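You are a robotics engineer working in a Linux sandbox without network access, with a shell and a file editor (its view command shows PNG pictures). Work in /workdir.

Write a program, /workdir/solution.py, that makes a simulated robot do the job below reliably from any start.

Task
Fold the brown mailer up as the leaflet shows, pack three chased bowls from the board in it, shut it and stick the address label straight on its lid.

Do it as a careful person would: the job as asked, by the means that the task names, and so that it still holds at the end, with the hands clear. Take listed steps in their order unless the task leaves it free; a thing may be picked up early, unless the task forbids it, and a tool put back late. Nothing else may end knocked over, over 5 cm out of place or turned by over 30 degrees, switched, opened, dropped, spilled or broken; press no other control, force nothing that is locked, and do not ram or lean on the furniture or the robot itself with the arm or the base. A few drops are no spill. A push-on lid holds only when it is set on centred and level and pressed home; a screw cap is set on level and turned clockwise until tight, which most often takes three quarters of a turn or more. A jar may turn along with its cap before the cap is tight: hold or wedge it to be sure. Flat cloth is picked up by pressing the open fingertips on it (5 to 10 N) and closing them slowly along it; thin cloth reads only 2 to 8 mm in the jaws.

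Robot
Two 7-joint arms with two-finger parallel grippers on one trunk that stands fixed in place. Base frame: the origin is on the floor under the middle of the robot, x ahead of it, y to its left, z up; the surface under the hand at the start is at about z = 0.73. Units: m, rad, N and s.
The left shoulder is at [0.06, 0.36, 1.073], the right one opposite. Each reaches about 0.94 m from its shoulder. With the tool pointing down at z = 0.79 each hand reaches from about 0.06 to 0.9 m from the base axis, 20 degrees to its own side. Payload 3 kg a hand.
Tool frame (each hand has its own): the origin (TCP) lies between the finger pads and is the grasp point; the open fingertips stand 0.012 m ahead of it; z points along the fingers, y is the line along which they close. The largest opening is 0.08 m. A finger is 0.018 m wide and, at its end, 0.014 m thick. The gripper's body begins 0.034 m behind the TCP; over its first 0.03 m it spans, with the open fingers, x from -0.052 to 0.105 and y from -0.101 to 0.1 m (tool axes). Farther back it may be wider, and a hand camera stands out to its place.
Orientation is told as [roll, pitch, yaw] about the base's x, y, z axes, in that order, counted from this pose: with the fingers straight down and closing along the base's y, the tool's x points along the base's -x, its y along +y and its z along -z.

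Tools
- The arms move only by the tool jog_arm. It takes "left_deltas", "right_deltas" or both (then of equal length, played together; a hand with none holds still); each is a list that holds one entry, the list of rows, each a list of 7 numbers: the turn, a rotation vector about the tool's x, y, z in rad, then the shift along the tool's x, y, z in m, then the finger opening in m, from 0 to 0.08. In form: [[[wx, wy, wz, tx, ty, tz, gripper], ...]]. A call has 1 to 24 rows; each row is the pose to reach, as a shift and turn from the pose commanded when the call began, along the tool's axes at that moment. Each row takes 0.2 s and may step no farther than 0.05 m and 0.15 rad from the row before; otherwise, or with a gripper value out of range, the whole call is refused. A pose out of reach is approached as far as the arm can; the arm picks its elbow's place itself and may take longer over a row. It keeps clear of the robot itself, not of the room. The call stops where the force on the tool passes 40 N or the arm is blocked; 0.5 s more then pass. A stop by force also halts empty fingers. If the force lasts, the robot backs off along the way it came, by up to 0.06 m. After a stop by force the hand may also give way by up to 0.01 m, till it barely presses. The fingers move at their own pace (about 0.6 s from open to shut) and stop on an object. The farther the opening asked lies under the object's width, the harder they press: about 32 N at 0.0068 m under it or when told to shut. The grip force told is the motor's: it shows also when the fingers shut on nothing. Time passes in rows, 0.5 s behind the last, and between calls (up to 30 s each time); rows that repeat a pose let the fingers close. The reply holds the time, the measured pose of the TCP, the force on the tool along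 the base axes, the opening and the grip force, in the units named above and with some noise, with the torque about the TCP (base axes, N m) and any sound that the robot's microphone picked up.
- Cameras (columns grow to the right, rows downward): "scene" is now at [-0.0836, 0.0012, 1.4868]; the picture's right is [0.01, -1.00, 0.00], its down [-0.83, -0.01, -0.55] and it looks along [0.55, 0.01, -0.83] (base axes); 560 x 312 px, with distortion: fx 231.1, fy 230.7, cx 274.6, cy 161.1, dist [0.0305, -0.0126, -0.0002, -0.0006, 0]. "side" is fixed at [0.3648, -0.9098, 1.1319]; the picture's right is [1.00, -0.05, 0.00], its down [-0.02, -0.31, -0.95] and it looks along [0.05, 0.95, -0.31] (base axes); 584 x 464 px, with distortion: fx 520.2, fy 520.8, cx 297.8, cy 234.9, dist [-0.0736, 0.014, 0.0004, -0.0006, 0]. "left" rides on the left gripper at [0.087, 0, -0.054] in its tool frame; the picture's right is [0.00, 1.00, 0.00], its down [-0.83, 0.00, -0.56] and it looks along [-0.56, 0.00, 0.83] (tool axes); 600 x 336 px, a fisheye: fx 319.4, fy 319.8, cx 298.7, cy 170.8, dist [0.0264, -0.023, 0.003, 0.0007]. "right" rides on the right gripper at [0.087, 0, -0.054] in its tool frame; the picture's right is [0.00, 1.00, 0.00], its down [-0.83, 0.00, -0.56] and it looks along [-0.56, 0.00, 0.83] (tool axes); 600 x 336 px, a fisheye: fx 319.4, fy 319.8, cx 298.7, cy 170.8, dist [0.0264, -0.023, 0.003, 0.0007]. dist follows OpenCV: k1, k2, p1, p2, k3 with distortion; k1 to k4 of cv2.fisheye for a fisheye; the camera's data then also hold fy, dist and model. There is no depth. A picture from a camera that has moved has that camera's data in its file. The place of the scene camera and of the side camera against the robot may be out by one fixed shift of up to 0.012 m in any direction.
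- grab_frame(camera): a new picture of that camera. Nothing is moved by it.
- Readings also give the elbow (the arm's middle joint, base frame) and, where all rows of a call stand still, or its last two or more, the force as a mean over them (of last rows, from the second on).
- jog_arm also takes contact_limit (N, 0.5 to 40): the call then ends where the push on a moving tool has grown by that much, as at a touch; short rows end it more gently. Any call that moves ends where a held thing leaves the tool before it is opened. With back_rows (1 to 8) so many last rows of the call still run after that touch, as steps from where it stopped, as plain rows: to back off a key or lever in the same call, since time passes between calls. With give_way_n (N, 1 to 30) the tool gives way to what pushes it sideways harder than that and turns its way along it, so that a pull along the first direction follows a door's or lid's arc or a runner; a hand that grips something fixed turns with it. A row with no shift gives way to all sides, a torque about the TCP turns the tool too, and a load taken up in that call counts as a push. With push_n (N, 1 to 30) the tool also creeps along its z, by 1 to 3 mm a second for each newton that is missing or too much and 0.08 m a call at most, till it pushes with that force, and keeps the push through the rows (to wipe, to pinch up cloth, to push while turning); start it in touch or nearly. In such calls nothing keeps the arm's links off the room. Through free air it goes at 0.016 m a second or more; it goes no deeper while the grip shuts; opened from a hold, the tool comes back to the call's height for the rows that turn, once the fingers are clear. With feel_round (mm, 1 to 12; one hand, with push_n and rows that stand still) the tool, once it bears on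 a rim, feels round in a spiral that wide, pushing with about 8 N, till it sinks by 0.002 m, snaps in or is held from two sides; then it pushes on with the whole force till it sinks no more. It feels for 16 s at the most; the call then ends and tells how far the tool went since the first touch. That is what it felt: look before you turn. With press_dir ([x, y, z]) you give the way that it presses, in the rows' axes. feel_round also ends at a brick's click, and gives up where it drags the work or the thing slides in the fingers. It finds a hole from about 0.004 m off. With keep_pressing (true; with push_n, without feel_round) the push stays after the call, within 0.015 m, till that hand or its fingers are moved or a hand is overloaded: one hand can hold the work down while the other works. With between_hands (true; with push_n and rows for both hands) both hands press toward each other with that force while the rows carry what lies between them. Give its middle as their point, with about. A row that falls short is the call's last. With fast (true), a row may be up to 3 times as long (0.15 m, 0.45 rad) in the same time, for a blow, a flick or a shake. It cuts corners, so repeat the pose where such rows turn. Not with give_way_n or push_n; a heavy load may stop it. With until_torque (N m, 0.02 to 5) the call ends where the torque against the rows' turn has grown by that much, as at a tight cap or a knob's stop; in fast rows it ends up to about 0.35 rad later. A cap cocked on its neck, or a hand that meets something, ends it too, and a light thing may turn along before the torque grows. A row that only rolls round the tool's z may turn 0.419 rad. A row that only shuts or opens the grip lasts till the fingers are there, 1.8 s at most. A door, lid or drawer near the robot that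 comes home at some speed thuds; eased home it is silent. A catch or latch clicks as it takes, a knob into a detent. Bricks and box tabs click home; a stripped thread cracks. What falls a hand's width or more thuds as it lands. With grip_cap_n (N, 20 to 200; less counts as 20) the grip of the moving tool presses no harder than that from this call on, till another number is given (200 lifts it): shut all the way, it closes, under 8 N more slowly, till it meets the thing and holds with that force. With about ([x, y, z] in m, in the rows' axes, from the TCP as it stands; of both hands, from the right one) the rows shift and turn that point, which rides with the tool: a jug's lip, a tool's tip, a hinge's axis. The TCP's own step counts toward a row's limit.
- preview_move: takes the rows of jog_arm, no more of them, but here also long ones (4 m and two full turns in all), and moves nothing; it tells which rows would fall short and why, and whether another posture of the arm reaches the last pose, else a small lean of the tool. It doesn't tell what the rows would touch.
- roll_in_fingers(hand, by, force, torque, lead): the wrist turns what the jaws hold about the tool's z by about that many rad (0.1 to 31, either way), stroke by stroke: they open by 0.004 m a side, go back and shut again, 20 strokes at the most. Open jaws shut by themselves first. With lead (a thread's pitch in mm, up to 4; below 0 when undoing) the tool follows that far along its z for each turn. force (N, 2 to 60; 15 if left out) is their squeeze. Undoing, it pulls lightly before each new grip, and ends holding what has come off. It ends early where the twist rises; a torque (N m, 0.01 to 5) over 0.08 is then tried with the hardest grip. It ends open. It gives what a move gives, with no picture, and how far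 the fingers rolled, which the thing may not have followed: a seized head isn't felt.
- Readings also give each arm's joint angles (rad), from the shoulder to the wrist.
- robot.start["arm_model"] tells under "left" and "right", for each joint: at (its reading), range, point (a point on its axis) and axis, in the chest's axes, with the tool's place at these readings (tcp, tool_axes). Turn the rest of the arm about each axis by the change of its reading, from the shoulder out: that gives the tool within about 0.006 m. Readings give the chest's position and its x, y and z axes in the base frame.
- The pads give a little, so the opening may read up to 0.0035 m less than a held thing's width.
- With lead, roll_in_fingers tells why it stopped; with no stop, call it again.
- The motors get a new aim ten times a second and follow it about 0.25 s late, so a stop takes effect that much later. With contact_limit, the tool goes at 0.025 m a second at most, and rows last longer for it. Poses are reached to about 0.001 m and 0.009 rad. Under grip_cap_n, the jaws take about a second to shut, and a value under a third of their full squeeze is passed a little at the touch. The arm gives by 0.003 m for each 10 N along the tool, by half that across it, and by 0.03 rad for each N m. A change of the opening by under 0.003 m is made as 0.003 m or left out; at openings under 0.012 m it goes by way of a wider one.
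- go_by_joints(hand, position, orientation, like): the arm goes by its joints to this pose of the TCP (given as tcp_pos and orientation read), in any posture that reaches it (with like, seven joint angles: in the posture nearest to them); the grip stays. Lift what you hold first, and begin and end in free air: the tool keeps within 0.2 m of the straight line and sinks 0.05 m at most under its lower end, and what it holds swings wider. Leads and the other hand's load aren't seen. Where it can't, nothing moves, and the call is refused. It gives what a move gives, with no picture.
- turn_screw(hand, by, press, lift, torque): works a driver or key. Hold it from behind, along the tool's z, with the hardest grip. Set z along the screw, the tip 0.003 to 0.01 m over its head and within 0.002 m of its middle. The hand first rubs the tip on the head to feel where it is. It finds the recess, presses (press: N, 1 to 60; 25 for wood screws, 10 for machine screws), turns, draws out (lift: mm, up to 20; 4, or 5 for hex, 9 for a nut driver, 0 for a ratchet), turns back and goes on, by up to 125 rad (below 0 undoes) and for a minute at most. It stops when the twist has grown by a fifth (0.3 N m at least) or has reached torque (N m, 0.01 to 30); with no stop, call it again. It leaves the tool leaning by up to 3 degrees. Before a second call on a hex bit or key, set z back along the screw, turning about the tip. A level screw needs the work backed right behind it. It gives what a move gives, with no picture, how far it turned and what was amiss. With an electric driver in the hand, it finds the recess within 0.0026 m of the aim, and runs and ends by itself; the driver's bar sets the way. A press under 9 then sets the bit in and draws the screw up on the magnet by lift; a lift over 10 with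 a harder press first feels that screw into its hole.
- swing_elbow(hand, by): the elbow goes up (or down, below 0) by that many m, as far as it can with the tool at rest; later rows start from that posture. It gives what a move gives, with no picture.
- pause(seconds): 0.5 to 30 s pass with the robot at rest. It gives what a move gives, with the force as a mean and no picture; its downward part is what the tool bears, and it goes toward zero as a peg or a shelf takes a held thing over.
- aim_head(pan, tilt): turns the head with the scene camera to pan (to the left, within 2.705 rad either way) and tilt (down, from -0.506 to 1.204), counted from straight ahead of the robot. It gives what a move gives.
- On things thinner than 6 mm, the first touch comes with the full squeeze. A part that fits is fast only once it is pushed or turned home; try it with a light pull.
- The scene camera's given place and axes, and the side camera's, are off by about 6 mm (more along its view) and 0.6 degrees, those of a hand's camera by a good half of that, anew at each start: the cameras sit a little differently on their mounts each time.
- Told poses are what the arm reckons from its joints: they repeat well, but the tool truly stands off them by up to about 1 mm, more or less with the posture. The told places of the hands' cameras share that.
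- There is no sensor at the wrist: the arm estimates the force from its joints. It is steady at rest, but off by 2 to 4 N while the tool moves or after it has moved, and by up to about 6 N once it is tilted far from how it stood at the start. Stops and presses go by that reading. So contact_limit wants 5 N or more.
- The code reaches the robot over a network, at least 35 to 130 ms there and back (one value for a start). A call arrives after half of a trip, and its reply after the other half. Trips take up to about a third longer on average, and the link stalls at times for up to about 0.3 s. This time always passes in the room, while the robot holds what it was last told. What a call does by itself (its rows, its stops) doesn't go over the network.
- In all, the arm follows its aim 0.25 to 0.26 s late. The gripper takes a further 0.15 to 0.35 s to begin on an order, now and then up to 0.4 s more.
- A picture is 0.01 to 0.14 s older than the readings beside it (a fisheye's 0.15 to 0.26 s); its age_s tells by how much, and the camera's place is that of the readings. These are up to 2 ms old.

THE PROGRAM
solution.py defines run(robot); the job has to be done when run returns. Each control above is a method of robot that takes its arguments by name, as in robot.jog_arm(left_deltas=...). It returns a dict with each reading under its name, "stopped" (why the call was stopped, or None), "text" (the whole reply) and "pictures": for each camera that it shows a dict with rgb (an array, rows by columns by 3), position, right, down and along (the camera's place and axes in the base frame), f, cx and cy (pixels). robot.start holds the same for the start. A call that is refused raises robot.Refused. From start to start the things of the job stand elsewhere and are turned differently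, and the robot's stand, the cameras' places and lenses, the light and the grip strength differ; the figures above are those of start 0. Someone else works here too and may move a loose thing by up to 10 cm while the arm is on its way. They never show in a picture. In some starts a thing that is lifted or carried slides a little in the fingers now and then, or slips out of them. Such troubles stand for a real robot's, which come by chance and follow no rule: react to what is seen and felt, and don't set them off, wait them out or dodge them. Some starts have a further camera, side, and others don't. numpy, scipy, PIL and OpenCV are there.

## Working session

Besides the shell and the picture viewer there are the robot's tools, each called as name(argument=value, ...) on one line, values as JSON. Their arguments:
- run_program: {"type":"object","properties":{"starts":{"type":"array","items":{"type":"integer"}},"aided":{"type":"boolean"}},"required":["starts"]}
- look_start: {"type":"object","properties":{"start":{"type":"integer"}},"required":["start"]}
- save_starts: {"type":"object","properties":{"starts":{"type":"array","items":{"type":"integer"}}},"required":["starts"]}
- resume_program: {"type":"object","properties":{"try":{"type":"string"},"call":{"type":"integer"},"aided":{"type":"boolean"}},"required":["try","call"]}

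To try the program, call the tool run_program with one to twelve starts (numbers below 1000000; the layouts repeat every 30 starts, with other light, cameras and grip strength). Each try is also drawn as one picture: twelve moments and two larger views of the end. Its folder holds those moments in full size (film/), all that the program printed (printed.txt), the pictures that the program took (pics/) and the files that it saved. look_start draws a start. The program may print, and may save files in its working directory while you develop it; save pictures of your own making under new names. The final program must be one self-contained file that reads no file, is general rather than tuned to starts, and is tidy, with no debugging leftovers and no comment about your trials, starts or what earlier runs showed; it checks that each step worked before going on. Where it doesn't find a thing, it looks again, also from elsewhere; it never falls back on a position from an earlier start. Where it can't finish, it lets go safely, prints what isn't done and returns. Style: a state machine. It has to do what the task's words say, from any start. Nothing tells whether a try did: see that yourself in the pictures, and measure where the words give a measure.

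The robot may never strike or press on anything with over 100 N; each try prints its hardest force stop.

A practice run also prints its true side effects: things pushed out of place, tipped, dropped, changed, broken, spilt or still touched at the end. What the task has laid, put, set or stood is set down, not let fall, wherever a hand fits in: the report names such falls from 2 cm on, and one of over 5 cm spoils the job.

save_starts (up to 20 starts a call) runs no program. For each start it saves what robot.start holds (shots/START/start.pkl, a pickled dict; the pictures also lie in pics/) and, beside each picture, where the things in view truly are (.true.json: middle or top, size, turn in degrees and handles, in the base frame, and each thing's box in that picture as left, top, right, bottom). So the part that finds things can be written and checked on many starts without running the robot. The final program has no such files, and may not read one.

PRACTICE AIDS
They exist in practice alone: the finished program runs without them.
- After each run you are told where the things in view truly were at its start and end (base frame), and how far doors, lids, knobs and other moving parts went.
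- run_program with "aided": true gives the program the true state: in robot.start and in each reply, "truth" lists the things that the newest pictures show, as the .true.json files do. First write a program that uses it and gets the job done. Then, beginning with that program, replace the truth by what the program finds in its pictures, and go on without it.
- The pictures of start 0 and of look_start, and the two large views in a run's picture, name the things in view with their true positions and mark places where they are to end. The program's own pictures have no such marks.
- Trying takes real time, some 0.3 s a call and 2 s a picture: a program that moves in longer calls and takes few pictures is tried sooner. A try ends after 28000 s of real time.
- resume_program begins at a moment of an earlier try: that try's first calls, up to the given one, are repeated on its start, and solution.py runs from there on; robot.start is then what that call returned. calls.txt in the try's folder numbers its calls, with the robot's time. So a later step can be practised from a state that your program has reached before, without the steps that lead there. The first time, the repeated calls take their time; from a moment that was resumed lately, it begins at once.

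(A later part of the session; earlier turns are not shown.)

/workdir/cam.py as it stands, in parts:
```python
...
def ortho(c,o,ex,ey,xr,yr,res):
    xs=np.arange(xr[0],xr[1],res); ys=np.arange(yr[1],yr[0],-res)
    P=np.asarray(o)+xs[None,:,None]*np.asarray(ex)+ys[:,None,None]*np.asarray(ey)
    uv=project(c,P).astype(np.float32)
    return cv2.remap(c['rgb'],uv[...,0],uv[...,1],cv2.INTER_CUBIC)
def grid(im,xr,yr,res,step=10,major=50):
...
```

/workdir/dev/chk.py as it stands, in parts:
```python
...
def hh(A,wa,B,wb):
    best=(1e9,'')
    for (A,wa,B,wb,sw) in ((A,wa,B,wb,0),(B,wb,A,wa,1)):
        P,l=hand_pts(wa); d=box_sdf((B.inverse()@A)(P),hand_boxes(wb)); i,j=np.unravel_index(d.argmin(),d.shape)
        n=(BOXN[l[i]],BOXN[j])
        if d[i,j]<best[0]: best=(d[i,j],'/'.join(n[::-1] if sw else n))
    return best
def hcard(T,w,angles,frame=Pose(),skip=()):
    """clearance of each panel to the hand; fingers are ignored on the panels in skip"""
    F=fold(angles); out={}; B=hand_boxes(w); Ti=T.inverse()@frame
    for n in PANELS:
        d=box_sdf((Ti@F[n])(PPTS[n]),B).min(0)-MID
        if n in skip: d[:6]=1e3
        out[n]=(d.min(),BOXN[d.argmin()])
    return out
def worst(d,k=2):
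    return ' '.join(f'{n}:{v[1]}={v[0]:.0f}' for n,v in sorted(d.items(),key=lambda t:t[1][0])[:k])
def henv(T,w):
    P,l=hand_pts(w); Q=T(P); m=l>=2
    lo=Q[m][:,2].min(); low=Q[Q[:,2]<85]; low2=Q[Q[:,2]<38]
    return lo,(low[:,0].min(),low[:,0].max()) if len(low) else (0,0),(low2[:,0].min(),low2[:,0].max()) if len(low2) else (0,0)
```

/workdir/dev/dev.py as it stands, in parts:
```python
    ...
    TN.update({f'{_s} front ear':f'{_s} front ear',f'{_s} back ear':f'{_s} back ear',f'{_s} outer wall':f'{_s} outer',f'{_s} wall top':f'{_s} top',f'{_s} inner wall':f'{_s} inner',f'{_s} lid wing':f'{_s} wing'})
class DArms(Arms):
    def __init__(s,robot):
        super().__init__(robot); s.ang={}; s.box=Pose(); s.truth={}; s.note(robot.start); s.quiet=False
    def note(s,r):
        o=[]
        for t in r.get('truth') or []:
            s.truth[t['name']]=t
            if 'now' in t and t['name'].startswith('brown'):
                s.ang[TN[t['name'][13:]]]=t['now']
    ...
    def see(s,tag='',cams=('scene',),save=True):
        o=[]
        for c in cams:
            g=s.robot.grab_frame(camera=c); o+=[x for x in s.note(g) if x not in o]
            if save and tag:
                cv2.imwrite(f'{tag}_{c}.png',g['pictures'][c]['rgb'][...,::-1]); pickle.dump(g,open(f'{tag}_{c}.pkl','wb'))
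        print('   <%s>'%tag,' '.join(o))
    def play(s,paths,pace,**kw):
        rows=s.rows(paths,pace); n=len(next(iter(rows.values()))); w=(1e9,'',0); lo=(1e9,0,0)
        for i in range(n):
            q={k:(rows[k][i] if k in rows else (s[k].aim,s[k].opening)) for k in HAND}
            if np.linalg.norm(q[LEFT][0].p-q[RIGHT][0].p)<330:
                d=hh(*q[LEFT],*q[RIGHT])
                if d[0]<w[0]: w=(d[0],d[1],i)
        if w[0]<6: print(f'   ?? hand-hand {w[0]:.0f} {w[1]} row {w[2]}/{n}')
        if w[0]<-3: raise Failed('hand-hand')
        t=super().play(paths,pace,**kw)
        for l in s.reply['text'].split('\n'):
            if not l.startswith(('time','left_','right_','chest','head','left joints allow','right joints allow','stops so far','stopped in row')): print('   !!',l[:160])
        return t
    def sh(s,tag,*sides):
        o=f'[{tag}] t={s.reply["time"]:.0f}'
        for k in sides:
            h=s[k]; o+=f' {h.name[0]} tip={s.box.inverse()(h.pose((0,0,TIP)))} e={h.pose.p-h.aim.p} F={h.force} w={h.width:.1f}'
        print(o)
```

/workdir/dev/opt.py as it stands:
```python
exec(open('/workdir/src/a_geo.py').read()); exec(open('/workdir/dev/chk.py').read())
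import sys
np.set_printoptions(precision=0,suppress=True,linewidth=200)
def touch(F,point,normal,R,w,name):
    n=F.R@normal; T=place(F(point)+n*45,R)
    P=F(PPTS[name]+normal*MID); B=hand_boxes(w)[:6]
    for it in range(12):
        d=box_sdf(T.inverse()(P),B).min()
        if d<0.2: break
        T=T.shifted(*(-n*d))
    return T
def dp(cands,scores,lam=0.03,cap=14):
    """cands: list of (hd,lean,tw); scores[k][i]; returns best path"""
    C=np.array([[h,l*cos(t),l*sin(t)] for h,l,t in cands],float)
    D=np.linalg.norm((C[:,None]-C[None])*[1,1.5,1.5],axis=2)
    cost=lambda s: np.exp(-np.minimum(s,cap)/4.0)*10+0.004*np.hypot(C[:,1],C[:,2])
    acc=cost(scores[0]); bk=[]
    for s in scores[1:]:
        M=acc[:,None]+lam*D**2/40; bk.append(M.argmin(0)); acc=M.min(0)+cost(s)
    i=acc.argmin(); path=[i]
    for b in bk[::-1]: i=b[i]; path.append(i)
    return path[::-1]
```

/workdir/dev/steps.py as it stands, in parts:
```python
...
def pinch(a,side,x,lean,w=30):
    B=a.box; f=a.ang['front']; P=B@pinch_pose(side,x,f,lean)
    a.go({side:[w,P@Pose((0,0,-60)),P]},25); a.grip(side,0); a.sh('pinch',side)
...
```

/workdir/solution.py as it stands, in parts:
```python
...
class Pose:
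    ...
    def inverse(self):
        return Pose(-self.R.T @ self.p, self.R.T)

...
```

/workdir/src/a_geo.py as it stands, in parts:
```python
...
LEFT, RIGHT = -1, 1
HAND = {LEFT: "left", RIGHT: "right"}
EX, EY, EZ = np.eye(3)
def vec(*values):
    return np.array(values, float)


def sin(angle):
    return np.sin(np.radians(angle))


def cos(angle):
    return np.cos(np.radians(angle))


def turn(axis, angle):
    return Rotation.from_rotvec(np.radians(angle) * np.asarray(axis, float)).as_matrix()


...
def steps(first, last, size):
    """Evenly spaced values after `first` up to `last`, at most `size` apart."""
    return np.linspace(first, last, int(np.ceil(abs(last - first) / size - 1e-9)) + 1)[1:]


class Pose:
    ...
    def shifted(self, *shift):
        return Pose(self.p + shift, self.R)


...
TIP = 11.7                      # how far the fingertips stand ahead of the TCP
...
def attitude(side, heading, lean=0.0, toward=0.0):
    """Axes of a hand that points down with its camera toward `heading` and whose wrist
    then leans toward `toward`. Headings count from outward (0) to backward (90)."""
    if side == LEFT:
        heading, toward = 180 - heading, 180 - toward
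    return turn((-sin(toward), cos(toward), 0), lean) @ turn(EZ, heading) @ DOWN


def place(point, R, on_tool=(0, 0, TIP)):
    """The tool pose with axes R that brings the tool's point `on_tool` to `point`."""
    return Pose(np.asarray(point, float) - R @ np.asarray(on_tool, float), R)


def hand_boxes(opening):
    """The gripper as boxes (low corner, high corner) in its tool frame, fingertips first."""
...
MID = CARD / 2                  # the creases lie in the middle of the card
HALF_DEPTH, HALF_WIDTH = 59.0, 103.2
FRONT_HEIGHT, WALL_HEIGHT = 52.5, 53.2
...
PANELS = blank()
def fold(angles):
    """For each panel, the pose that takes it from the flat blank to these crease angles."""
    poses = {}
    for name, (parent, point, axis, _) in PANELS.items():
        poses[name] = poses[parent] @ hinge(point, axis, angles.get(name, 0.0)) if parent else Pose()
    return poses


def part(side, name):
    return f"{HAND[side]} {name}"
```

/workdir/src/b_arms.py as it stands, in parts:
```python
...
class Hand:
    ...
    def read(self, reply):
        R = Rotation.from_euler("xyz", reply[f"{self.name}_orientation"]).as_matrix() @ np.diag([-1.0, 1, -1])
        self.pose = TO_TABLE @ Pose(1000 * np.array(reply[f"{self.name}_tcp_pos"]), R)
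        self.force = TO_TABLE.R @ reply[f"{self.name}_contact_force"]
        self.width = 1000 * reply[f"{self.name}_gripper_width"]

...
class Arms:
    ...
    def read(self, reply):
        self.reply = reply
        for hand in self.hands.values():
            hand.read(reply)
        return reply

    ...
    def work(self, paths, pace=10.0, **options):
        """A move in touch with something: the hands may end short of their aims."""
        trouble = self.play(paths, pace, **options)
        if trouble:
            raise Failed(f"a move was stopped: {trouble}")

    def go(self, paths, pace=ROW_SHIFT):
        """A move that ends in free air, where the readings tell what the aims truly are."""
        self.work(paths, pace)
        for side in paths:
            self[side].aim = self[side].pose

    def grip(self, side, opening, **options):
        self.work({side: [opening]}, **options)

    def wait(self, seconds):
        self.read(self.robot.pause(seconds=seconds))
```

```bash
cd /workdir/dev; cat > o1.py <<'E'
exec(open('opt.py').read())
hold=place((-60,-59,39.5),attitude(LEFT,0,20,0),(0,0,0))
cands=[(hd,l,t) for hd in range(-120,16,15) for l,t in [(0,0)]+[(l,t) for l in (15,25,35) for t in (-90,-60,-30,0,30)]]
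wall='back'; wing=float(sys.argv[1])
betas=(30,50,70,90,110,130,145) if wing==0 else (-25,0,30,60,90,110,130,145)
S=[];W=[]
for beta in betas:
    ang={'front':90,'back':87,'lid':2,'right front ear':-27,'right wing':wing}; nm=f'right {wall} ear'; ang[nm]=beta
    F=fold(ang)[nm]; sg=1 if wall=='back' else -1
    s=[];w=[]
    for hd,lean,tw in cands:
        R=attitude(RIGHT,hd,lean,tw)
        T=touch(F,vec(145,sg*(59+20),MID),-EZ,R,0,nm)
        d=hcard(T,0,ang,skip=(nm,)); c=min(v[0] for v in d.values())
        lo,x85,_=henv(T,0)
        sc=min(c,lo-3,255-x85[1]); why=worst(d,1) if sc==c else 'env %.0f %.0f'%(lo,x85[1])
        if sc>0:
            h=hh(T,0,hold,3)[0]-8
            if h<sc: sc=h; why='hh'
        s.append(sc); w.append(why)
    S.append(np.array(s)); W.append(w)
for k,i in enumerate(dp(cands,S)): print(wing,betas[k],cands[i],'%.0f'%S[k][i],W[k][i],'best %.0f'%S[k].max(),cands[S[k].argmax()])
E
(python3 o1.py 0 > /tmp/a.txt &  python3 o1.py 85 > /tmp/b.txt; wait); cat /tmp/a.txt /tmp/b.txt
```

```text
0.0 30 (-45, 15, 0) -1 right wing:block=-1 best -1 (-45, 15, 0)
0.0 50 (-30, 15, -60) -3 right wing:block=-3 best -3 (-45, 25, -60)
0.0 70 (-30, 15, -30) 6 right wing:block=6 best 6 (-30, 15, -30)
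0.0 90 (-60, 15, -60) 7 right wing:block=7 best 9 (-105, 25, -90)
0.0 110 (-90, 15, -90) 11 right front ear:cam=11 best 14 (-105, 25, -60)
0.0 130 (-105, 25, -60) 12 front:cam=12 best 12 (-105, 25, -60)
0.0 145 (-90, 25, -60) 7 front:stalk=7 best 7 (-90, 25, -60)
85.0 -25 (-90, 0, 0) 10 right wing:cam=10 best 12 (-90, 15, -30)
85.0 0 (-90, 0, 0) 8 env 40 247 best 8 (-90, 0, 0)
85.0 30 (-45, 25, -90) 2 right back ear:body=2 best 2 (-45, 25, -90)
85.0 60 (-45, 15, -30) 8 right wing:block=8 best 10 (-45, 15, 0)
85.0 90 (-75, 25, -30) 6 env 29 249 best 7 (-105, 25, -90)
85.0 110 (-105, 25, -60) 5 right wing:body2=5 best 5 (-120, 25, -90)
85.0 130 (-120, 35, -60) 2 env 5 209 best 2 (-120, 35, -60)
85.0 145 (-75, 25, -90) -1 right wing:body2=-1 best -1 (-75, 25, -90)
```

```bash
cd /workdir; cat >> dev/steps.py <<'E'
def support(R,direction,boxes):
    """how far the boxes reach from the fingertip centre along `direction`"""
    d=R.T@direction
    return max((np.where(d>0,hi,lo)-(0,0,TIP))@d for lo,hi in boxes)
def against(point,normal,R,opening=0):
    """tool pose whose closed fingertips touch the plane through `point` from the side `normal`"""
    return place(point+normal*support(R,-normal,hand_boxes(opening)[:2]),R)
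def table_att(side,rows,t):
    rows=np.array(rows,float); lx=rows[:,2]*cos(rows[:,3]); ly=rows[:,2]*sin(rows[:,3])
    h,x,y=[np.interp(t,rows[:,0],c) for c in (rows[:,1],lx,ly)]
    return attitude(side,h,np.hypot(x,y),np.degrees(np.arctan2(y,x)))
def ear_pose(a,side,wall,t,rows):
    nm=part(side,wall+' ear'); F=fold({**a.ang,nm:t})[nm]; sg=1 if wall=='back' else -1
    return a.box@against(F((side*143,sg*79,0)),-F.R[:,2],table_att(side,rows,t))
def report(a,T,w,ang,skip=()):
    return worst(hcard(T,w,{**a.ang,**ang},a.box,skip),2)
BE1=[(-30,-170,30,45),(20,-180,30,45),(55,-180,30,0)]
BE2=[(30,-45,15,-10),(70,-35,15,-30),(90,-60,15,-60),(110,-90,15,-75),(130,-100,25,-60),(150,-95,25,-60)]
FE=[(-40,-150,15,-90),(50,-150,15,-90),(80,-135,15,-90),(110,-120,15,-90),(130,-105,12,-30),(150,-105,15,30)]
def hold(a,side,x=55):
    pinch(a,side,side*x,20)
    a.work({side:[a[side].aim.shifted(0,0,-4)]},2); a.sh('held',side)
def ears(a,side):
    a.ang.setdefault('back',87)
    def stroke(wall,rows,t0,t1,t2,inn,out):
        at=lambda t: ear_pose(a,side,wall,t,rows)
        s=at(t0)
        a.go({side:[0]+[s.shifted(*(a.box.R@(vec(side,1,1)*v))) for v in inn]+[s]},40)
        a.work({side:[at(t) for t in steps(t0,t1,10)]},10); a.wait(3); a.sh(wall+str(t1),LEFT,RIGHT); a.see(f'{wall}{t1}',(HAND[side],'scene'))
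        a.work({side:[at(t) for t in steps(t1,t2,12)]},14); s=at(t2)
        a.go({side:[s.shifted(*(a.box.R@(vec(side,1,1)*v))) for v in out]},30); a.see('',(HAND[side],))
    stroke('back',BE1,-32,72,60,[(30,0,120),(20,0,40)],[(40,0,10),(50,0,80)])
    stroke('back',BE2,22,145,75,[(45,-10,70),(25,-5,10)],[(10,-15,0),(10,-25,70)])
    stroke('front',FE,-45,145,72,[(0,0,70)],[(0,0,70)])
def side_point(side,angles,d,out=0.0):
    """point of the side chain's outer face, d from its first crease"""
    x=HALF_WIDTH+d; nm=part(side,'outer' if d<=WALL_HEIGHT else 'inner')
    F=fold(dict(zip([part(side,n) for n in ('outer','top','inner')],angles)))[nm]
    return F((side*x,-8,-out)),-F.R[:,2]
def roll(a,side):
    B=a.box; H=a[-side].aim; S=vec(side,1,1)
    R=attitude(side,-180,20,0)
    s=B@place(S*(214,-8,16),R)
    a.go({side:[0,s.shifted(*(S*(25,0,110))),s.shifted(*(S*(18,0,40)))]})
    a.work({-side:[H.shifted(0,0,42)]},6); a.see('lift',(HAND[side],))
    a.go({side:[s.shifted(*(S*(18,0,0))),s]},15)
    def at1(t):
        p,n=side_point(side,(t,0,0),111.3)
        return B@place(p+vec(0,0,-22)+S*(np.interp(t,(15,60),(1,6)),0,0),R)
    a.work({-side:[H],side:[at1(20)]},4); a.sh('down',LEFT,RIGHT); a.see('down',(HAND[side],))
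    a.work({side:[at1(t) for t in steps(20,50,6)]},10); a.sh('r50',LEFT,RIGHT); a.see('r50',(HAND[side],))
    def at2(t):
        p,n=side_point(side,(t,0,0),96)
        return B@against(p,n,attitude(side,np.interp(t,(50,80),(-170,-90)),np.interp(t,(50,80),(20,0)),0))
    a.work({side:[at2(t) for t in steps(50,92,5)]},10); a.sh('r90',LEFT,RIGHT); a.see('r90',(HAND[side],'scene'))
    V=attitude(side,-90); w=56
    def inner(x,z,w): return B@place(S*(x+w/2,-8,z),V)   # x: pad of the inner finger
    a.work({side:[w,inner(113,95,w)]},10)
    def at3(t):
        p,n=side_point(side,(90,t,0),WALL_HEIGHT+np.interp(t,(0,90),(40,46)))
        return inner(side*p[0]+14,p[2],w)
    a.work({side:[at3(t) for t in steps(0,88,8)]},8); a.sh('over',LEFT,RIGHT); a.see('over',(HAND[side],'scene'))
    a.work({side:[inner(64,42,w)]},4); a.sh('dip',LEFT,RIGHT); a.see('dip',(HAND[side],))
    a.work({side:[41,inner(64,40,41)]},2); a.work({side:[inner(64,13,41)]},4); a.sh('deep',LEFT,RIGHT); a.see('deep',(HAND[side],))
    for w in (30,20,12,0):
        a.work({side:[inner(105-max(w,9),13,max(w,9))]},3); a.grip(side,w); a.sh(f'w{w}',LEFT,RIGHT); a.see(f'w{w}',(HAND[side],))
    a.grip(side,30); a.go({side:[a[side].aim.shifted(0,0,80)]},20); a.see('rolled',(HAND[side],'scene'))
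E
cat > dev/e15.py <<'E'
def run(robot):
    a=DArms(robot); a.see()
    a.go({LEFT:[0,a.box@place((-220,0,160),attitude(LEFT,-150))],RIGHT:[a.box@place((60,-30,260),attitude(RIGHT,0))]})
    hold(a,RIGHT); ears(a,LEFT); roll(a,LEFT)
E
dev/mk steps.py e15.py; tail -2 runs/024_start19/calls.txt | cut -c1-120
```

```text
62 124.1 s jog_arm
63 124.2 s grab_frame
```

```bash
cd /workdir; sed -i 's/(60,-30,260)/(90,-60,260)/' dev/e15.py; dev/mk steps.py e15.py
```

```text
(no output)
```

resume_program(try="024_start19", call=63, aided=true)

```text
start 19: the program crashed; ended at 129 s after 2 calls; force stops 0; side effects: none; picture: runs/025_start19/film.png
truly, at the start (base frame, m): brown mailer middle [0.546, 0.001, 0.731], turned -90.0 degrees; chased bowl middle [0.619, 0.35, 0.751], turned -71.0 degrees; brown mailer inside top [0.55, 0.001, 0.733], turned -90.0 degrees; chased bowl middle [0.529, 0.318, 0.751], turned -71.0 degrees; chased bowl middle [0.709, 0.381, 0.751], turned -71.0 degrees; address label middle [0.528, -0.323, 0.805], turned -92.0 degrees; brown mailer right front ear middle [0.462, -0.125, 0.731], turned to -0.0 degrees (shut 90.0, open 0.0); brown mailer front wall middle [0.461, 0.001, 0.731], turned to 0.0 degrees (shut 90.0, open 0.0); brown mailer right outer wall middle [0.546, -0.129, 0.731], turned to -0.0 degrees (shut 90.0, open 0.0); brown mailer right wall top middle [0.546, -0.159, 0.731], turned to 0.0 degrees (shut 90.0, open 0.0); brown mailer right inner wall middle [0.546, -0.188, 0.731], turned to 0.0 degrees (shut 90.0, open 0.0); brown mailer right back ear middle [0.631, -0.125, 0.731], turned to 0.0 degrees (shut 90.0, open 0.0); brown mailer back wall middle [0.632, 0.001, 0.731], turned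 to -0.0 degrees (shut 90.0, open 0.0); brown mailer left front ear middle [0.462, 0.127, 0.731], turned to -0.0 degrees (shut 90.0, open 0.0); brown mailer left outer wall middle [0.546, 0.131, 0.731], turned to -0.0 degrees (shut 90.0, open 0.0); board middle [0.619, 0.35, 0.735], turned -71.0 degrees
truly, at the end (base frame, m): brown mailer middle [0.511, 0.005, 0.731], turned -86.0 degrees; chased bowl middle [0.619, 0.35, 0.751], turned -71.0 degrees; brown mailer inside top [0.515, 0.005, 0.733], turned -86.0 degrees; chased bowl middle [0.529, 0.318, 0.751], turned -71.0 degrees; chased bowl middle [0.709, 0.381, 0.751], turned -71.0 degrees; address label middle [0.528, -0.323, 0.805], turned -92.0 degrees; brown mailer left lid wing middle [0.567, 0.12, 0.844], turned to 0.0 degrees (shut 90.0, open 0.0); brown mailer left inner wall middle [0.499, 0.194, 0.732], turned to 0.1 degrees (shut 90.0, open 0.0); brown mailer tuck flap middle [0.576, 0.009, 0.922], turned to 0.4 degrees (shut 90.0, open 0.0); brown mailer left wall top middle [0.501, 0.164, 0.732], turned to -0.1 degrees (shut 90.0, open 0.0); brown mailer left back ear middle [0.569, 0.134, 0.756], turned to -12.6 degrees (shut 90.0, open 0.0); brown mailer left front ear middle [0.433, 0.123, 0.757], turned to -26.9 degrees (shut 90.0, open 0.0); brown mailer left outer wall middle [0.503, 0.134, 0.732], turned to 0.0 degrees (shut 90.0, open 0.0); brown mailer right lid wing middle [0.581, -0.102, 0.843], turned to -1.3 degrees (shut 90.0, open 0.0); brown mailer lid middle [0.574, 0.009, 0.842], turned to 1.5 degrees (shut 90.0, open 0.0); board middle [0.619, 0.35, 0.735], turned -71.0 degrees
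truly, parts that move: brown mailer right front ear turns from 90 (shut) to 0 (open) degrees: -0 at the start, -26.9 to -0 on the way, -26.9 at the end; brown mailer front wall turns from 90 (shut) to 0 (open) degrees: 0 at the start, 0 to 90.7 on the way, 90.3 at the end; brown mailer right outer wall turns from 90 (shut) to 0 (open) degrees: -0 at the start, -0 to 0.6 on the way, 0.6 at the end; brown mailer right wall top turns from 90 (shut) to 0 (open) degrees: 0 at the start, 0 to 0 on the way, 0 at the end; brown mailer right inner wall turns from 90 (shut) to 0 (open) degrees: 0 at the start, 0 to 0 on the way, 0 at the end; brown mailer right back ear turns from 90 (shut) to 0 (open) degrees: 0 at the start, -30.8 to 0.6 on the way, -30.8 at the end; brown mailer back wall turns from 90 (shut) to 0 (open) degrees: -0 at the start, -0 to 149 on the way, 87 at the end; brown mailer left front ear turns from 90 (shut) to 0 (open) degrees: -0 at the start, -26.9 to -0 on the way, -26.9 at the end
   <> M=-5,511,1,y4,t0 LBE=-13 LFE=-27 LID=2 RLW=-1
Traceback (most recent call last):
  File "solution.py", line 529, in run
    hold(a,RIGHT); ears(a,LEFT); roll(a,LEFT)
    ~~~~^^^^^^^^^
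  File "solution.py", line 479, in hold
    pinch(a,side,side*x,20)
    ~~~~~^^^^^^^^^^^^^^^^^^
  File "solution.py", line 422, in pinch
    B=a.box; f=a.ang['front']; P=B@pinch_pose(side,x,f,lean)
               ~~~~~^^^^^^^^^
KeyError: 'front'
```

```bash
cd /workdir; python3 - <<'E'
s=open('dev/dev.py').read()
s=s.replace("super().__init__(robot); s.ang={};","super().__init__(robot); s.ang=dict(PRESET);")
s=s.replace("class DArms","PRESET={}\ndef reach(side,T):\n    d=T.inverse()((side*360,60,343))+(0,0,207); return np.hypot(np.hypot(d[0],d[1])-88,d[2])\nclass DArms")
s=s.replace("        if w[0]<6:","        for k in rows:\n            r=max(reach(k,p) for p,_ in rows[k])\n            if r>690: print(f'   ?? reach {HAND[k]} {r:.0f}')\n        if w[0]<6:")
open('dev/dev.py','w').write(s)
E
cat > dev/fake.py <<'E'
"""dry run: fake.py [try] -> runs solution.py against a kinematic stand-in, from the last pickled picture of that try"""
import sys,pickle,runpy,numpy as np,os,glob
from scipy.spatial.transform import Rotation as Rot
D=np.diag([-1.,1,-1])
class Fake:
    class Refused(Exception): pass
    def __init__(s,start):
        s.start=start; s.st={k:v for k,v in start.items() if k!='truth'}; s.st['text']=''; s.st['stopped']=None; s.first=True; s.n=0
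    def jog_arm(s,**kw):
        s.n+=1
        for h in('left','right'):
            if h+'_deltas' in kw:
                rows=np.array(kw[h+'_deltas'][0]); assert len(rows)<=24
                prev=np.zeros(7)
                for r in rows:
                    assert np.linalg.norm(r[3:6]-prev[3:6])<=0.05,'shift'; assert (Rot.from_rotvec(prev[:3]).inv()*Rot.from_rotvec(r[:3])).magnitude()<=0.15,'turn'; assert 0<=r[6]<=0.08; prev=r
                R=Rot.from_euler('xyz',s.st[h+'_orientation']).as_matrix()@D
                s.st[h+'_tcp_pos']=list(np.array(s.st[h+'_tcp_pos'])+R@r[3:6]); s.st[h+'_orientation']=list(Rot.from_matrix(R@Rot.from_rotvec(r[:3]).as_matrix()@D).as_euler('xyz')); s.st[h+'_gripper_width']=r[6]
        s.st['time']+=0.5+0.2*len(rows); return dict(s.st)
    def pause(s,seconds): s.st['time']+=seconds; return dict(s.st)
    def aim_head(s,**k): return dict(s.st)
    def grab_frame(s,camera):
        r=dict(s.st); r['pictures']={camera:next(iter(s.start['pictures'].values()))}; return r
f=sys.argv[1]
start=pickle.load(open(f,'rb'))
os.makedirs('/tmp/fake',exist_ok=True); os.chdir('/tmp/fake')
runpy.run_path('/workdir/solution.py')['run'](Fake(start))
E
sed -i '1i PRESET={"front":90,"back":87}' dev/e15.py; dev/mk steps.py e15.py; python3 dev/fake.py runs/024_start19/b_scene.pkl 2>&1 | grep -v "<" | cut -c1-150
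```

```text
Traceback (most recent call last):
  File "/workdir/solution.py", line 534, in run
    a=DArms(robot); a.see()
  File "/workdir/solution.py", line 357, in __init__
    super().__init__(robot); s.ang=dict(PRESET); s.box=Pose(); s.truth={}; s.note(robot.start); s.quiet=False
    ~~~~~~~~~~~~~~~~^^^^^^^
  File "/workdir/solution.py", line 221, in __init__
    self.hands = {side: Hand(side, robot.start) for side in HAND}
                        ~~~~^^^^^^^^^^^^^^^^^^^
  File "/workdir/solution.py", line 202, in __init__
    self.read(reply)
    ~~~~~~~~~^^^^^^^
  File "/workdir/solution.py", line 206, in read
    R = Rotation.from_euler("xyz", reply[f"{self.name}_orientation"]).as_matrix() @ np.diag([-1.0, 1, -1])
                                   ~~~~~^^^^^^^^^^^^^^^^^^^^^^^^^^^^
KeyError: 'left_orientation'
```

```bash
cd /workdir; sed -i "s/pickle.dump(g,open/pickle.dump({**s.reply,**g},open/" dev/dev.py; sed -i "s#^start=pickle.load(open(f,'rb'))#start={**pickle.load(open('/workdir/shots/19/start.pkl','rb')),**pickle.load(open(f,'rb'))}#" dev/fake.py; dev/mk steps.py e15.py; python3 dev/fake.py runs/024_start19/b_scene.pkl 2>&1 | grep -v "<" | cut -c1-150
```

```text
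   !! 
   !! 
   !! 
[pinch] t=6 r tip=[ 51.  -59.   28.5] e=[0. 0. 0.] F=[0. 0. 0.] w=0.0
   !! 
[held] t=7 r tip=[ 51.  -59.   24.5] e=[0. 0. 0.] F=[0. 0. 0.] w=0.0
   !! 
   !! 
[back72] t=15 l tip=[-125.9   23.3   23.4] e=[0. 0. 0.] F=[0. 0. 0.] w=0.0 r tip=[ 51.  -59.   24.5] e=[0. 0. 0.] F=[0. 0. 0.] w=0.0
   !! 
   !! 
   !! 
   !! 
[back145] t=29 l tip=[-73.8  22.5  23.4] e=[0. 0. 0.] F=[0. 0. 0.] w=0.0 r tip=[ 51.  -59.   24.5] e=[0. 0. 0.] F=[0. 0. 0.] w=0.0
   !! 
   !! 
   !! 
   !! 
[front145] t=44 l tip=[-73.  -22.5  21.5] e=[0. 0. 0.] F=[0. 0. 0.] w=0.0 r tip=[ 51.  -59.   24.5] e=[0. 0. 0.] F=[0. 0. 0.] w=0.0
   !! 
   !! 
   !! 
   !! 
   !! 
   !! 
[down] t=56 l tip=[-209.9   -8.    16.2] e=[-0.  0. -0.] F=[0. 0. 0.] w=0.0 r tip=[ 51.  -59.   24.5] e=[0. 0. 0.] F=[0. 0. 0.] w=0.0
   !! 
[r50] t=58 l tip=[-180.8   -8.    63.8] e=[ 0. -0.  0.] F=[0. 0. 0.] w=0.0 r tip=[ 51.  -59.   24.5] e=[0. 0. 0.] F=[0. 0. 0.] w=0.0
   !! 
[r90] t=62 l tip=[-115.3   -8.    98. ] e=[-0. -0.  0.] F=[0. 0. 0.] w=0.0 r tip=[ 51.  -59.   24.5] e=[0. 0. 0.] F=[0. 0. 0.] w=0.0
   !! 
   !! 
[over] t=66 l tip=[-99.4  -8.   57.8] e=[-0. -0.  0.] F=[0. 0. 0.] w=56.0 r tip=[ 51.  -59.   24.5] e=[0. 0. 0.] F=[0. 0. 0.] w=0.0
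   !! 
[dip] t=67 l tip=[-92.  -8.  42.] e=[-0. -0.  0.] F=[0. 0. 0.] w=56.0 r tip=[ 51.  -59.   24.5] e=[0. 0. 0.] F=[0. 0. 0.] w=0.0
   !! 
   !! 
[deep] t=71 l tip=[-84.5  -8.   13. ] e=[-0. -0.  0.] F=[0. 0. 0.] w=41.0 r tip=[ 51.  -59.   24.5] e=[0. 0. 0.] F=[0. 0. 0.] w=0.0
   !! 
   !! 
[w30] t=72 l tip=[-90.  -8.  13.] e=[-0. -0.  0.] F=[0. 0. 0.] w=30.0 r tip=[ 51.  -59.   24.5] e=[0. 0. 0.] F=[0. 0. 0.] w=0.0
   !! 
   !! 
[w20] t=74 l tip=[-95.  -8.  13.] e=[-0.  0.  0.] F=[0. 0. 0.] w=20.0 r tip=[ 51.  -59.   24.5] e=[0. 0. 0.] F=[0. 0. 0.] w=0.0
   !! 
   !! 
[w12] t=75 l tip=[-99.  -8.  13.] e=[-0. -0.  0.] F=[0. 0. 0.] w=12.0 r tip=[ 51.  -59.   24.5] e=[0. 0. 0.] F=[0. 0. 0.] w=0.0
   !! 
   !! 
[w0] t=77 l tip=[-100.5   -8.    13. ] e=[-0.  0.  0.] F=[0. 0. 0.] w=0.0 r tip=[ 51.  -59.   24.5] e=[0. 0. 0.] F=[0. 0. 0.] w=0.0
   !! 
   !! 
```

```bash
cd /workdir; sed -i "s/if not l.startswith(('time'/if l and not l.startswith(('time'/" dev/dev.py; dev/mk steps.py e15.py
```

```text
(no output)
```

resume_program(try="024_start19", call=63, aided=true)

```text
start 19: the program crashed; ended at 207 s after 50 calls; force stops 0; side effects: parcel front is still touched; parcel left inner is still touched; picture: runs/026_start19/film.png
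truly, at the start (base frame, m): brown mailer middle [0.546, 0.001, 0.731], turned -90.0 degrees; chased bowl middle [0.619, 0.35, 0.751], turned -71.0 degrees; brown mailer inside top [0.55, 0.001, 0.733], turned -90.0 degrees; chased bowl middle [0.529, 0.318, 0.751], turned -71.0 degrees; chased bowl middle [0.709, 0.381, 0.751], turned -71.0 degrees; address label middle [0.528, -0.323, 0.805], turned -92.0 degrees; brown mailer right front ear middle [0.462, -0.125, 0.731], turned to -0.0 degrees (shut 90.0, open 0.0); brown mailer front wall middle [0.461, 0.001, 0.731], turned to 0.0 degrees (shut 90.0, open 0.0); brown mailer right outer wall middle [0.546, -0.129, 0.731], turned to -0.0 degrees (shut 90.0, open 0.0); brown mailer right wall top middle [0.546, -0.159, 0.731], turned to 0.0 degrees (shut 90.0, open 0.0); brown mailer right inner wall middle [0.546, -0.188, 0.731], turned to 0.0 degrees (shut 90.0, open 0.0); brown mailer right back ear middle [0.631, -0.125, 0.731], turned to 0.0 degrees (shut 90.0, open 0.0); brown mailer back wall middle [0.632, 0.001, 0.731], turned to -0.0 degrees (shut 90.0, open 0.0); brown mailer left front ear middle [0.462, 0.127, 0.731], turned to -0.0 degrees (shut 90.0, open 0.0); brown mailer left outer wall middle [0.546, 0.131, 0.731], turned to -0.0 degrees (shut 90.0, open 0.0); board middle [0.619, 0.35, 0.735], turned -71.0 degrees
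truly, at the end (base frame, m): brown mailer middle [0.51, 0.007, 0.732], turned -86.0 degrees; chased bowl middle [0.619, 0.35, 0.751], turned -71.0 degrees; brown mailer inside top [0.514, 0.008, 0.733], turned -86.0 degrees; chased bowl middle [0.529, 0.319, 0.751], turned -71.0 degrees; chased bowl middle [0.709, 0.381, 0.751], turned -71.0 degrees; address label middle [0.528, -0.323, 0.805], turned -92.0 degrees; brown mailer left inner wall middle [0.504, 0.09, 0.771], turned to 100.0 degrees (shut 90.0, open 0.0); brown mailer left outer wall middle [0.503, 0.111, 0.758], turned to 88.4 degrees (shut 90.0, open 0.0); brown mailer left front ear middle [0.47, 0.105, 0.757], turned to 89.4 degrees (shut 90.0, open 0.0); brown mailer left wall top middle [0.503, 0.11, 0.787], turned to 38.9 degrees (shut 90.0, open 0.0); brown mailer left back ear middle [0.542, 0.11, 0.762], turned to 89.1 degrees (shut 90.0, open 0.0); brown mailer front wall middle [0.451, 0.003, 0.758], turned to 89.9 degrees (shut 90.0, open 0.0); brown mailer right front ear middle [0.449, -0.121, 0.757], turned to -26.8 degrees (shut 90.0, open 0.0); brown mailer right outer wall middle [0.52, -0.122, 0.732], turned to 0.8 degrees (shut 90.0, open 0.0); brown mailer back wall middle [0.575, 0.012, 0.758], turned to 77.2 degrees (shut 90.0, open 0.0); brown mailer left lid wing middle [0.569, 0.112, 0.845], turned to 64.9 degrees (shut 90.0, open 0.0)
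truly, parts that move: brown mailer right front ear turns from 90 (shut) to 0 (open) degrees: -0 at the start, -26.9 to -0 on the way, -26.8 at the end; brown mailer front wall turns from 90 (shut) to 0 (open) degrees: 0 at the start, 0 to 92.6 on the way, 89.9 at the end; brown mailer right outer wall turns from 90 (shut) to 0 (open) degrees: -0 at the start, -0 to 1.5 on the way, 0.8 at the end; brown mailer right wall top turns from 90 (shut) to 0 (open) degrees: 0 at the start, 0 to 0 on the way, -0 at the end; brown mailer right inner wall turns from 90 (shut) to 0 (open) degrees: 0 at the start, 0 to 0 on the way, -0 at the end; brown mailer right back ear turns from 90 (shut) to 0 (open) degrees: 0 at the start, -12.6 to 0 on the way, -12.6 at the end; brown mailer back wall turns from 90 (shut) to 0 (open) degrees: -0 at the start, -0 to 93 on the way, 77.2 at the end; brown mailer left front ear turns from 90 (shut) to 0 (open) degrees: -0 at the start, -26.9 to 145.1 on the way, 89.4 at the end
 BW=84 LLW=60 LIW=1 M=-6,511,2,y4,t0
   <> M=-5,511,2,y4,t0 FW=90 RFE=-27 LFE=83 LLW=60 LBE=76 ROW=1 LWT=1 LIW=1
   <lift> M=-5,508,22,y4,t19 FW=72 LIW=1 RFE=-27 LWT=1 ROW=1 LFE=83 LBE=76 BW=83
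[down] t=188 l tip=[-210.3   -4.5   17.3] e=[-0.7  0.4  1.1] F=[-9.7  1.   1. ] w=0.0 r tip=[ 55.  -57.4  27. ] e=[ 3.2 -0.6  2.9] F=[10.9 -0.9  8.4] w=2.9
   <down> M=-2,510,1,y4,t0 LIW=12 FW=91 LWT=12 RFE=-27 LOW=2 ROW=1 LFE=83 LBE=76 BW=81
[r50] t=190 l tip=[-182.1   -8.    64.3] e=[ 1.7 -1.1  0.5] F=[-4.8 -0.7  1.4] w=0.0 r tip=[ 49.9 -59.   26.9] e=[ 1.3 -0.6  2.8] F=[ 6.1 -1.1  7.7] w=2.9
   <r50> M=-4,510,1,y4,t0 LIW=13 FW=90 LWT=29 RFE=-27 LOW=25 LFE=83 ROW=1 LBE=76 LLW=60
[r90] t=194 l tip=[-114.8   -8.6   98.3] e=[ 1.5 -1.6  0.3] F=[-2.9  0.3 -0.3] w=0.0 r tip=[ 50.9 -58.7  27. ] e=[ 0.2 -0.2  2.9] F=[ 2.4 -0.9  7.8] w=2.9
   <r90> M=-5,511,4,y4,t2 LIW=3 LWT=16 FW=92 RFE=-27 LLW=88 LOW=83 LFE=89 LBE=88 ROW=1
[over] t=199 l tip=[-98.   -9.4  59.6] e=[ 1.4 -1.3  1.8] F=[-4.4 -0.6  3.8] w=55.8 r tip=[ 51.9 -59.8  27. ] e=[ 0.4 -0.2  2.9] F=[ 3.8 -2.   9.3] w=2.9
   <over> M=-4,511,1,y4,t0 LWT=60 LIW=28 LOW=91 LFE=92 FW=90 LBE=100 RFE=-27 LLW=65 ROW=1
[dip] t=200 l tip=[-90.6  -9.6  44.4] e=[ 2.4 -1.5  2.4] F=[-3.2 -1.   5.1] w=56.1 r tip=[ 50.9 -59.8  26.9] e=[ 0.4 -0.3  2.8] F=[ 3.6 -2.2  9.3] w=2.9
   <dip> M=-4,511,1,y4,t0 LWT=46 LIW=69 LOW=90 LFE=91 LBE=96 FW=90 RFE=-27 LLW=65 ROW=1 BW=75
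[deep] t=205 l tip=[-84.   -9.7  14.3] e=[ 1.5 -1.7  1.3] F=[-3.7 -0.1  4. ] w=42.0 r tip=[ 50.6 -59.8  26.8] e=[ 0.1 -0.4  2.7] F=[ 3.4 -1.   6. ] w=2.9
   <deep> M=-5,510,1,y4,t0 LIW=98 LOW=89 LFE=90 LWT=39 LBE=91 FW=90 RFE=-27 ROW=1 BW=77 LLW=65
Traceback (most recent call last):
  File "solution.py", line 536, in run
    hold(a,RIGHT); ears(a,LEFT); roll(a,LEFT)
                                 ~~~~^^^^^^^^
  File "solution.py", line 530, in roll
    a.work({side:[inner(105-max(w,9),13,max(w,9))]},3); a.grip(side,w); a.sh(f'w{w}',LEFT,RIGHT); a.see(f'w{w}',(HAND[side],))
    ~~~~~~^^^^^^^^^^^^^^^^^^^^^^^^^^^^^^^^^^^^^^^^^^^^
  File "solution.py", line 278, in work
    raise Failed(f"a move was stopped: {trouble}")
<run_path>.Failed: a move was stopped: stopped in row 2 (left hand): the held thing left the tool; the commanded pose is now the measured one
```

```bash
cd /workdir/runs/026_start19; head -16 printed.txt | cut -c1-200; python3 - <<'E'
import cv2,numpy as np
ims=[cv2.imread(f) for f in ['back72_left.png','front145_left.png','r90_left.png','over_left.png','deep_left.png','over_scene.png']]
ims=[cv2.resize(i,(600,336)) for i in ims]
cv2.imwrite('/workdir/v/a.png',np.vstack([np.hstack(ims[:3]),np.hstack(ims[3:])]))
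E
```

```text
   <> M=-5,511,1,y4,t0 LBE=-13 LFE=-27 LID=2 RLW=-1
[pinch] t=133 r tip=[ 51.6 -59.6  28.3] e=[0.  0.  0.2] F=[ 1.  -0.4  1.2] w=2.9
[held] t=134 r tip=[ 51.4 -59.3  28.2] e=[-0.2  0.2  4.1] F=[ 2.  -2.2 10.8] w=2.9
[back72] t=143 l tip=[-135.2   30.7   25.9] e=[-10.    6.8   2.4] F=[-17.4  14.7   3. ] w=0.0 r tip=[ 54.  -63.4  28.5] e=[ 2.6 -3.9  4.4] F=[ 12.9 -15.4  14.7] w=3.1
   <back72> M=-7,504,6,y8,t3 LBE=44 LOW=-4 FW=92 LWT=1 RFE=-27 LIW=1 LLW=1 ROW=2 LFE=-27
   <> M=-6,511,2,y4,t0 FW=90 RFE=-27 ROW=1 LLW=0 LIW=1 LWT=1 LBE=22 BW=87
[back145] t=158 l tip=[-74.7  23.7  24. ] e=[-1.   0.8  0.3] F=[-8.7 -0.3  0.2] w=0.0 r tip=[ 55.  -58.1  27.5] e=[2.3 1.6 3.4] F=[ 5.9 -1.8  8.6] w=3.1
   <back145> M=0,516,4,y1,t2 LBE=132 FW=92 RFE=-27 LWT=1 LLW=106 LFE=-27 BW=93 ROW=1 LIW=1
   <> M=-4,511,2,y4,t0 FW=90 LLW=61 RFE=-27 LBE=76 LWT=1 ROW=1 LFE=-27 LIW=1
[front145] t=175 l tip=[-73.4 -22.7  21.3] e=[-0.3 -0.3  0.1] F=[-0.8 -0.5  0.6] w=0.0 r tip=[ 50.3 -59.5  27.1] e=[-0.4  0.   3. ] F=[ 2.2 -1.   7.1] w=2.9
   <front145> M=-6,511,1,y4,t0 LFE=145 FW=90 LBE=76 RFE=-27 LWT=1 ROW=1 BW=84 LLW=60 LIW=1 M=-6,511,2,y4,t0
   <> M=-5,511,2,y4,t0 FW=90 RFE=-27 LFE=83 LLW=60 LBE=76 ROW=1 LWT=1 LIW=1
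   <lift> M=-5,508,22,y4,t19 FW=72 LIW=1 RFE=-27 LWT=1 ROW=1 LFE=83 LBE=76 BW=83
[down] t=188 l tip=[-210.3   -4.5   17.3] e=[-0.7  0.4  1.1] F=[-9.7  1.   1. ] w=0.0 r tip=[ 55.  -57.4  27. ] e=[ 3.2 -0.6  2.9] F=[10.9 -0.9  8.4] w=2.9
   <down> M=-2,510,1,y4,t0 LIW=12 FW=91 LWT=12 RFE=-27 LOW=2 ROW=1 LFE=83 LBE=76 BW=81
[r50] t=190 l tip=[-182.1   -8.    64.3] e=[ 1.7 -1.1  0.5] F=[-4.8 -0.7  1.4] w=0.0 r tip=[ 49.9 -59.   26.9] e=[ 1.3 -0.6  2.8] F=[ 6.1 -1.1  7.7] w=2.9
```

View /workdir/v/a.png

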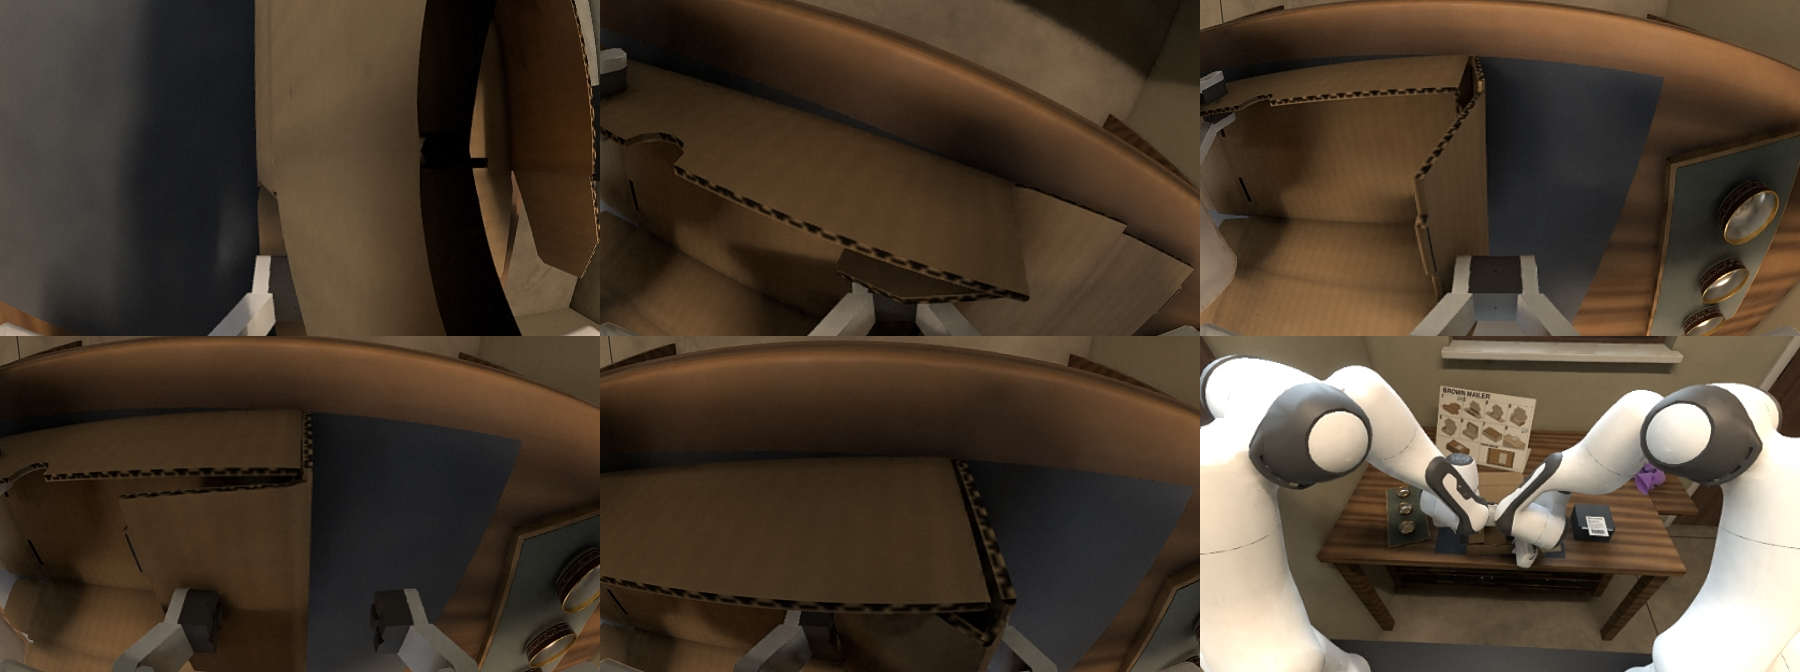

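```bash
cd /workdir; python3 - <<'E'
exec(open('src/a_geo.py').read())
import pickle,cam
g=pickle.load(open('runs/003_start0/blank2.pkl','rb')); c=next(iter(g['pictures'].values()))
t=[t for t in pickle.load(open('runs/003_start0/blank2.pkl','rb'))['truth'] if t['name']=='brown mailer']
import json
t=[t for t in json.load(open('shots/0/pics/000_scene.true.json'))['things'] if t['name']=='brown mailer'][0]
R=turn(EZ,t['yaw']); o=np.array([*t['centre'][:2],0.733])
xr,yr,res=(-0.17,0.17),(0.04,0.29),0.00025
im=cam.ortho(c,o,R[:,0],R[:,1],xr,yr,res); im=np.clip(im*1.7,0,255).astype(np.uint8); im=cam.grid(im,xr,yr,res)
for n,(_,_,_,P) in PANELS.items():
    q=np.c_[(P[:,0]/1000-xr[0])/res,(yr[1]-P[:,1]/1000)/res]
    cv2.polylines(im,[np.round(q*8).astype(np.int32)],True,(0,0,255),1,cv2.LINE_AA,3)
cv2.imwrite('v/a.png',im)
E
```

```text
(no output)
```

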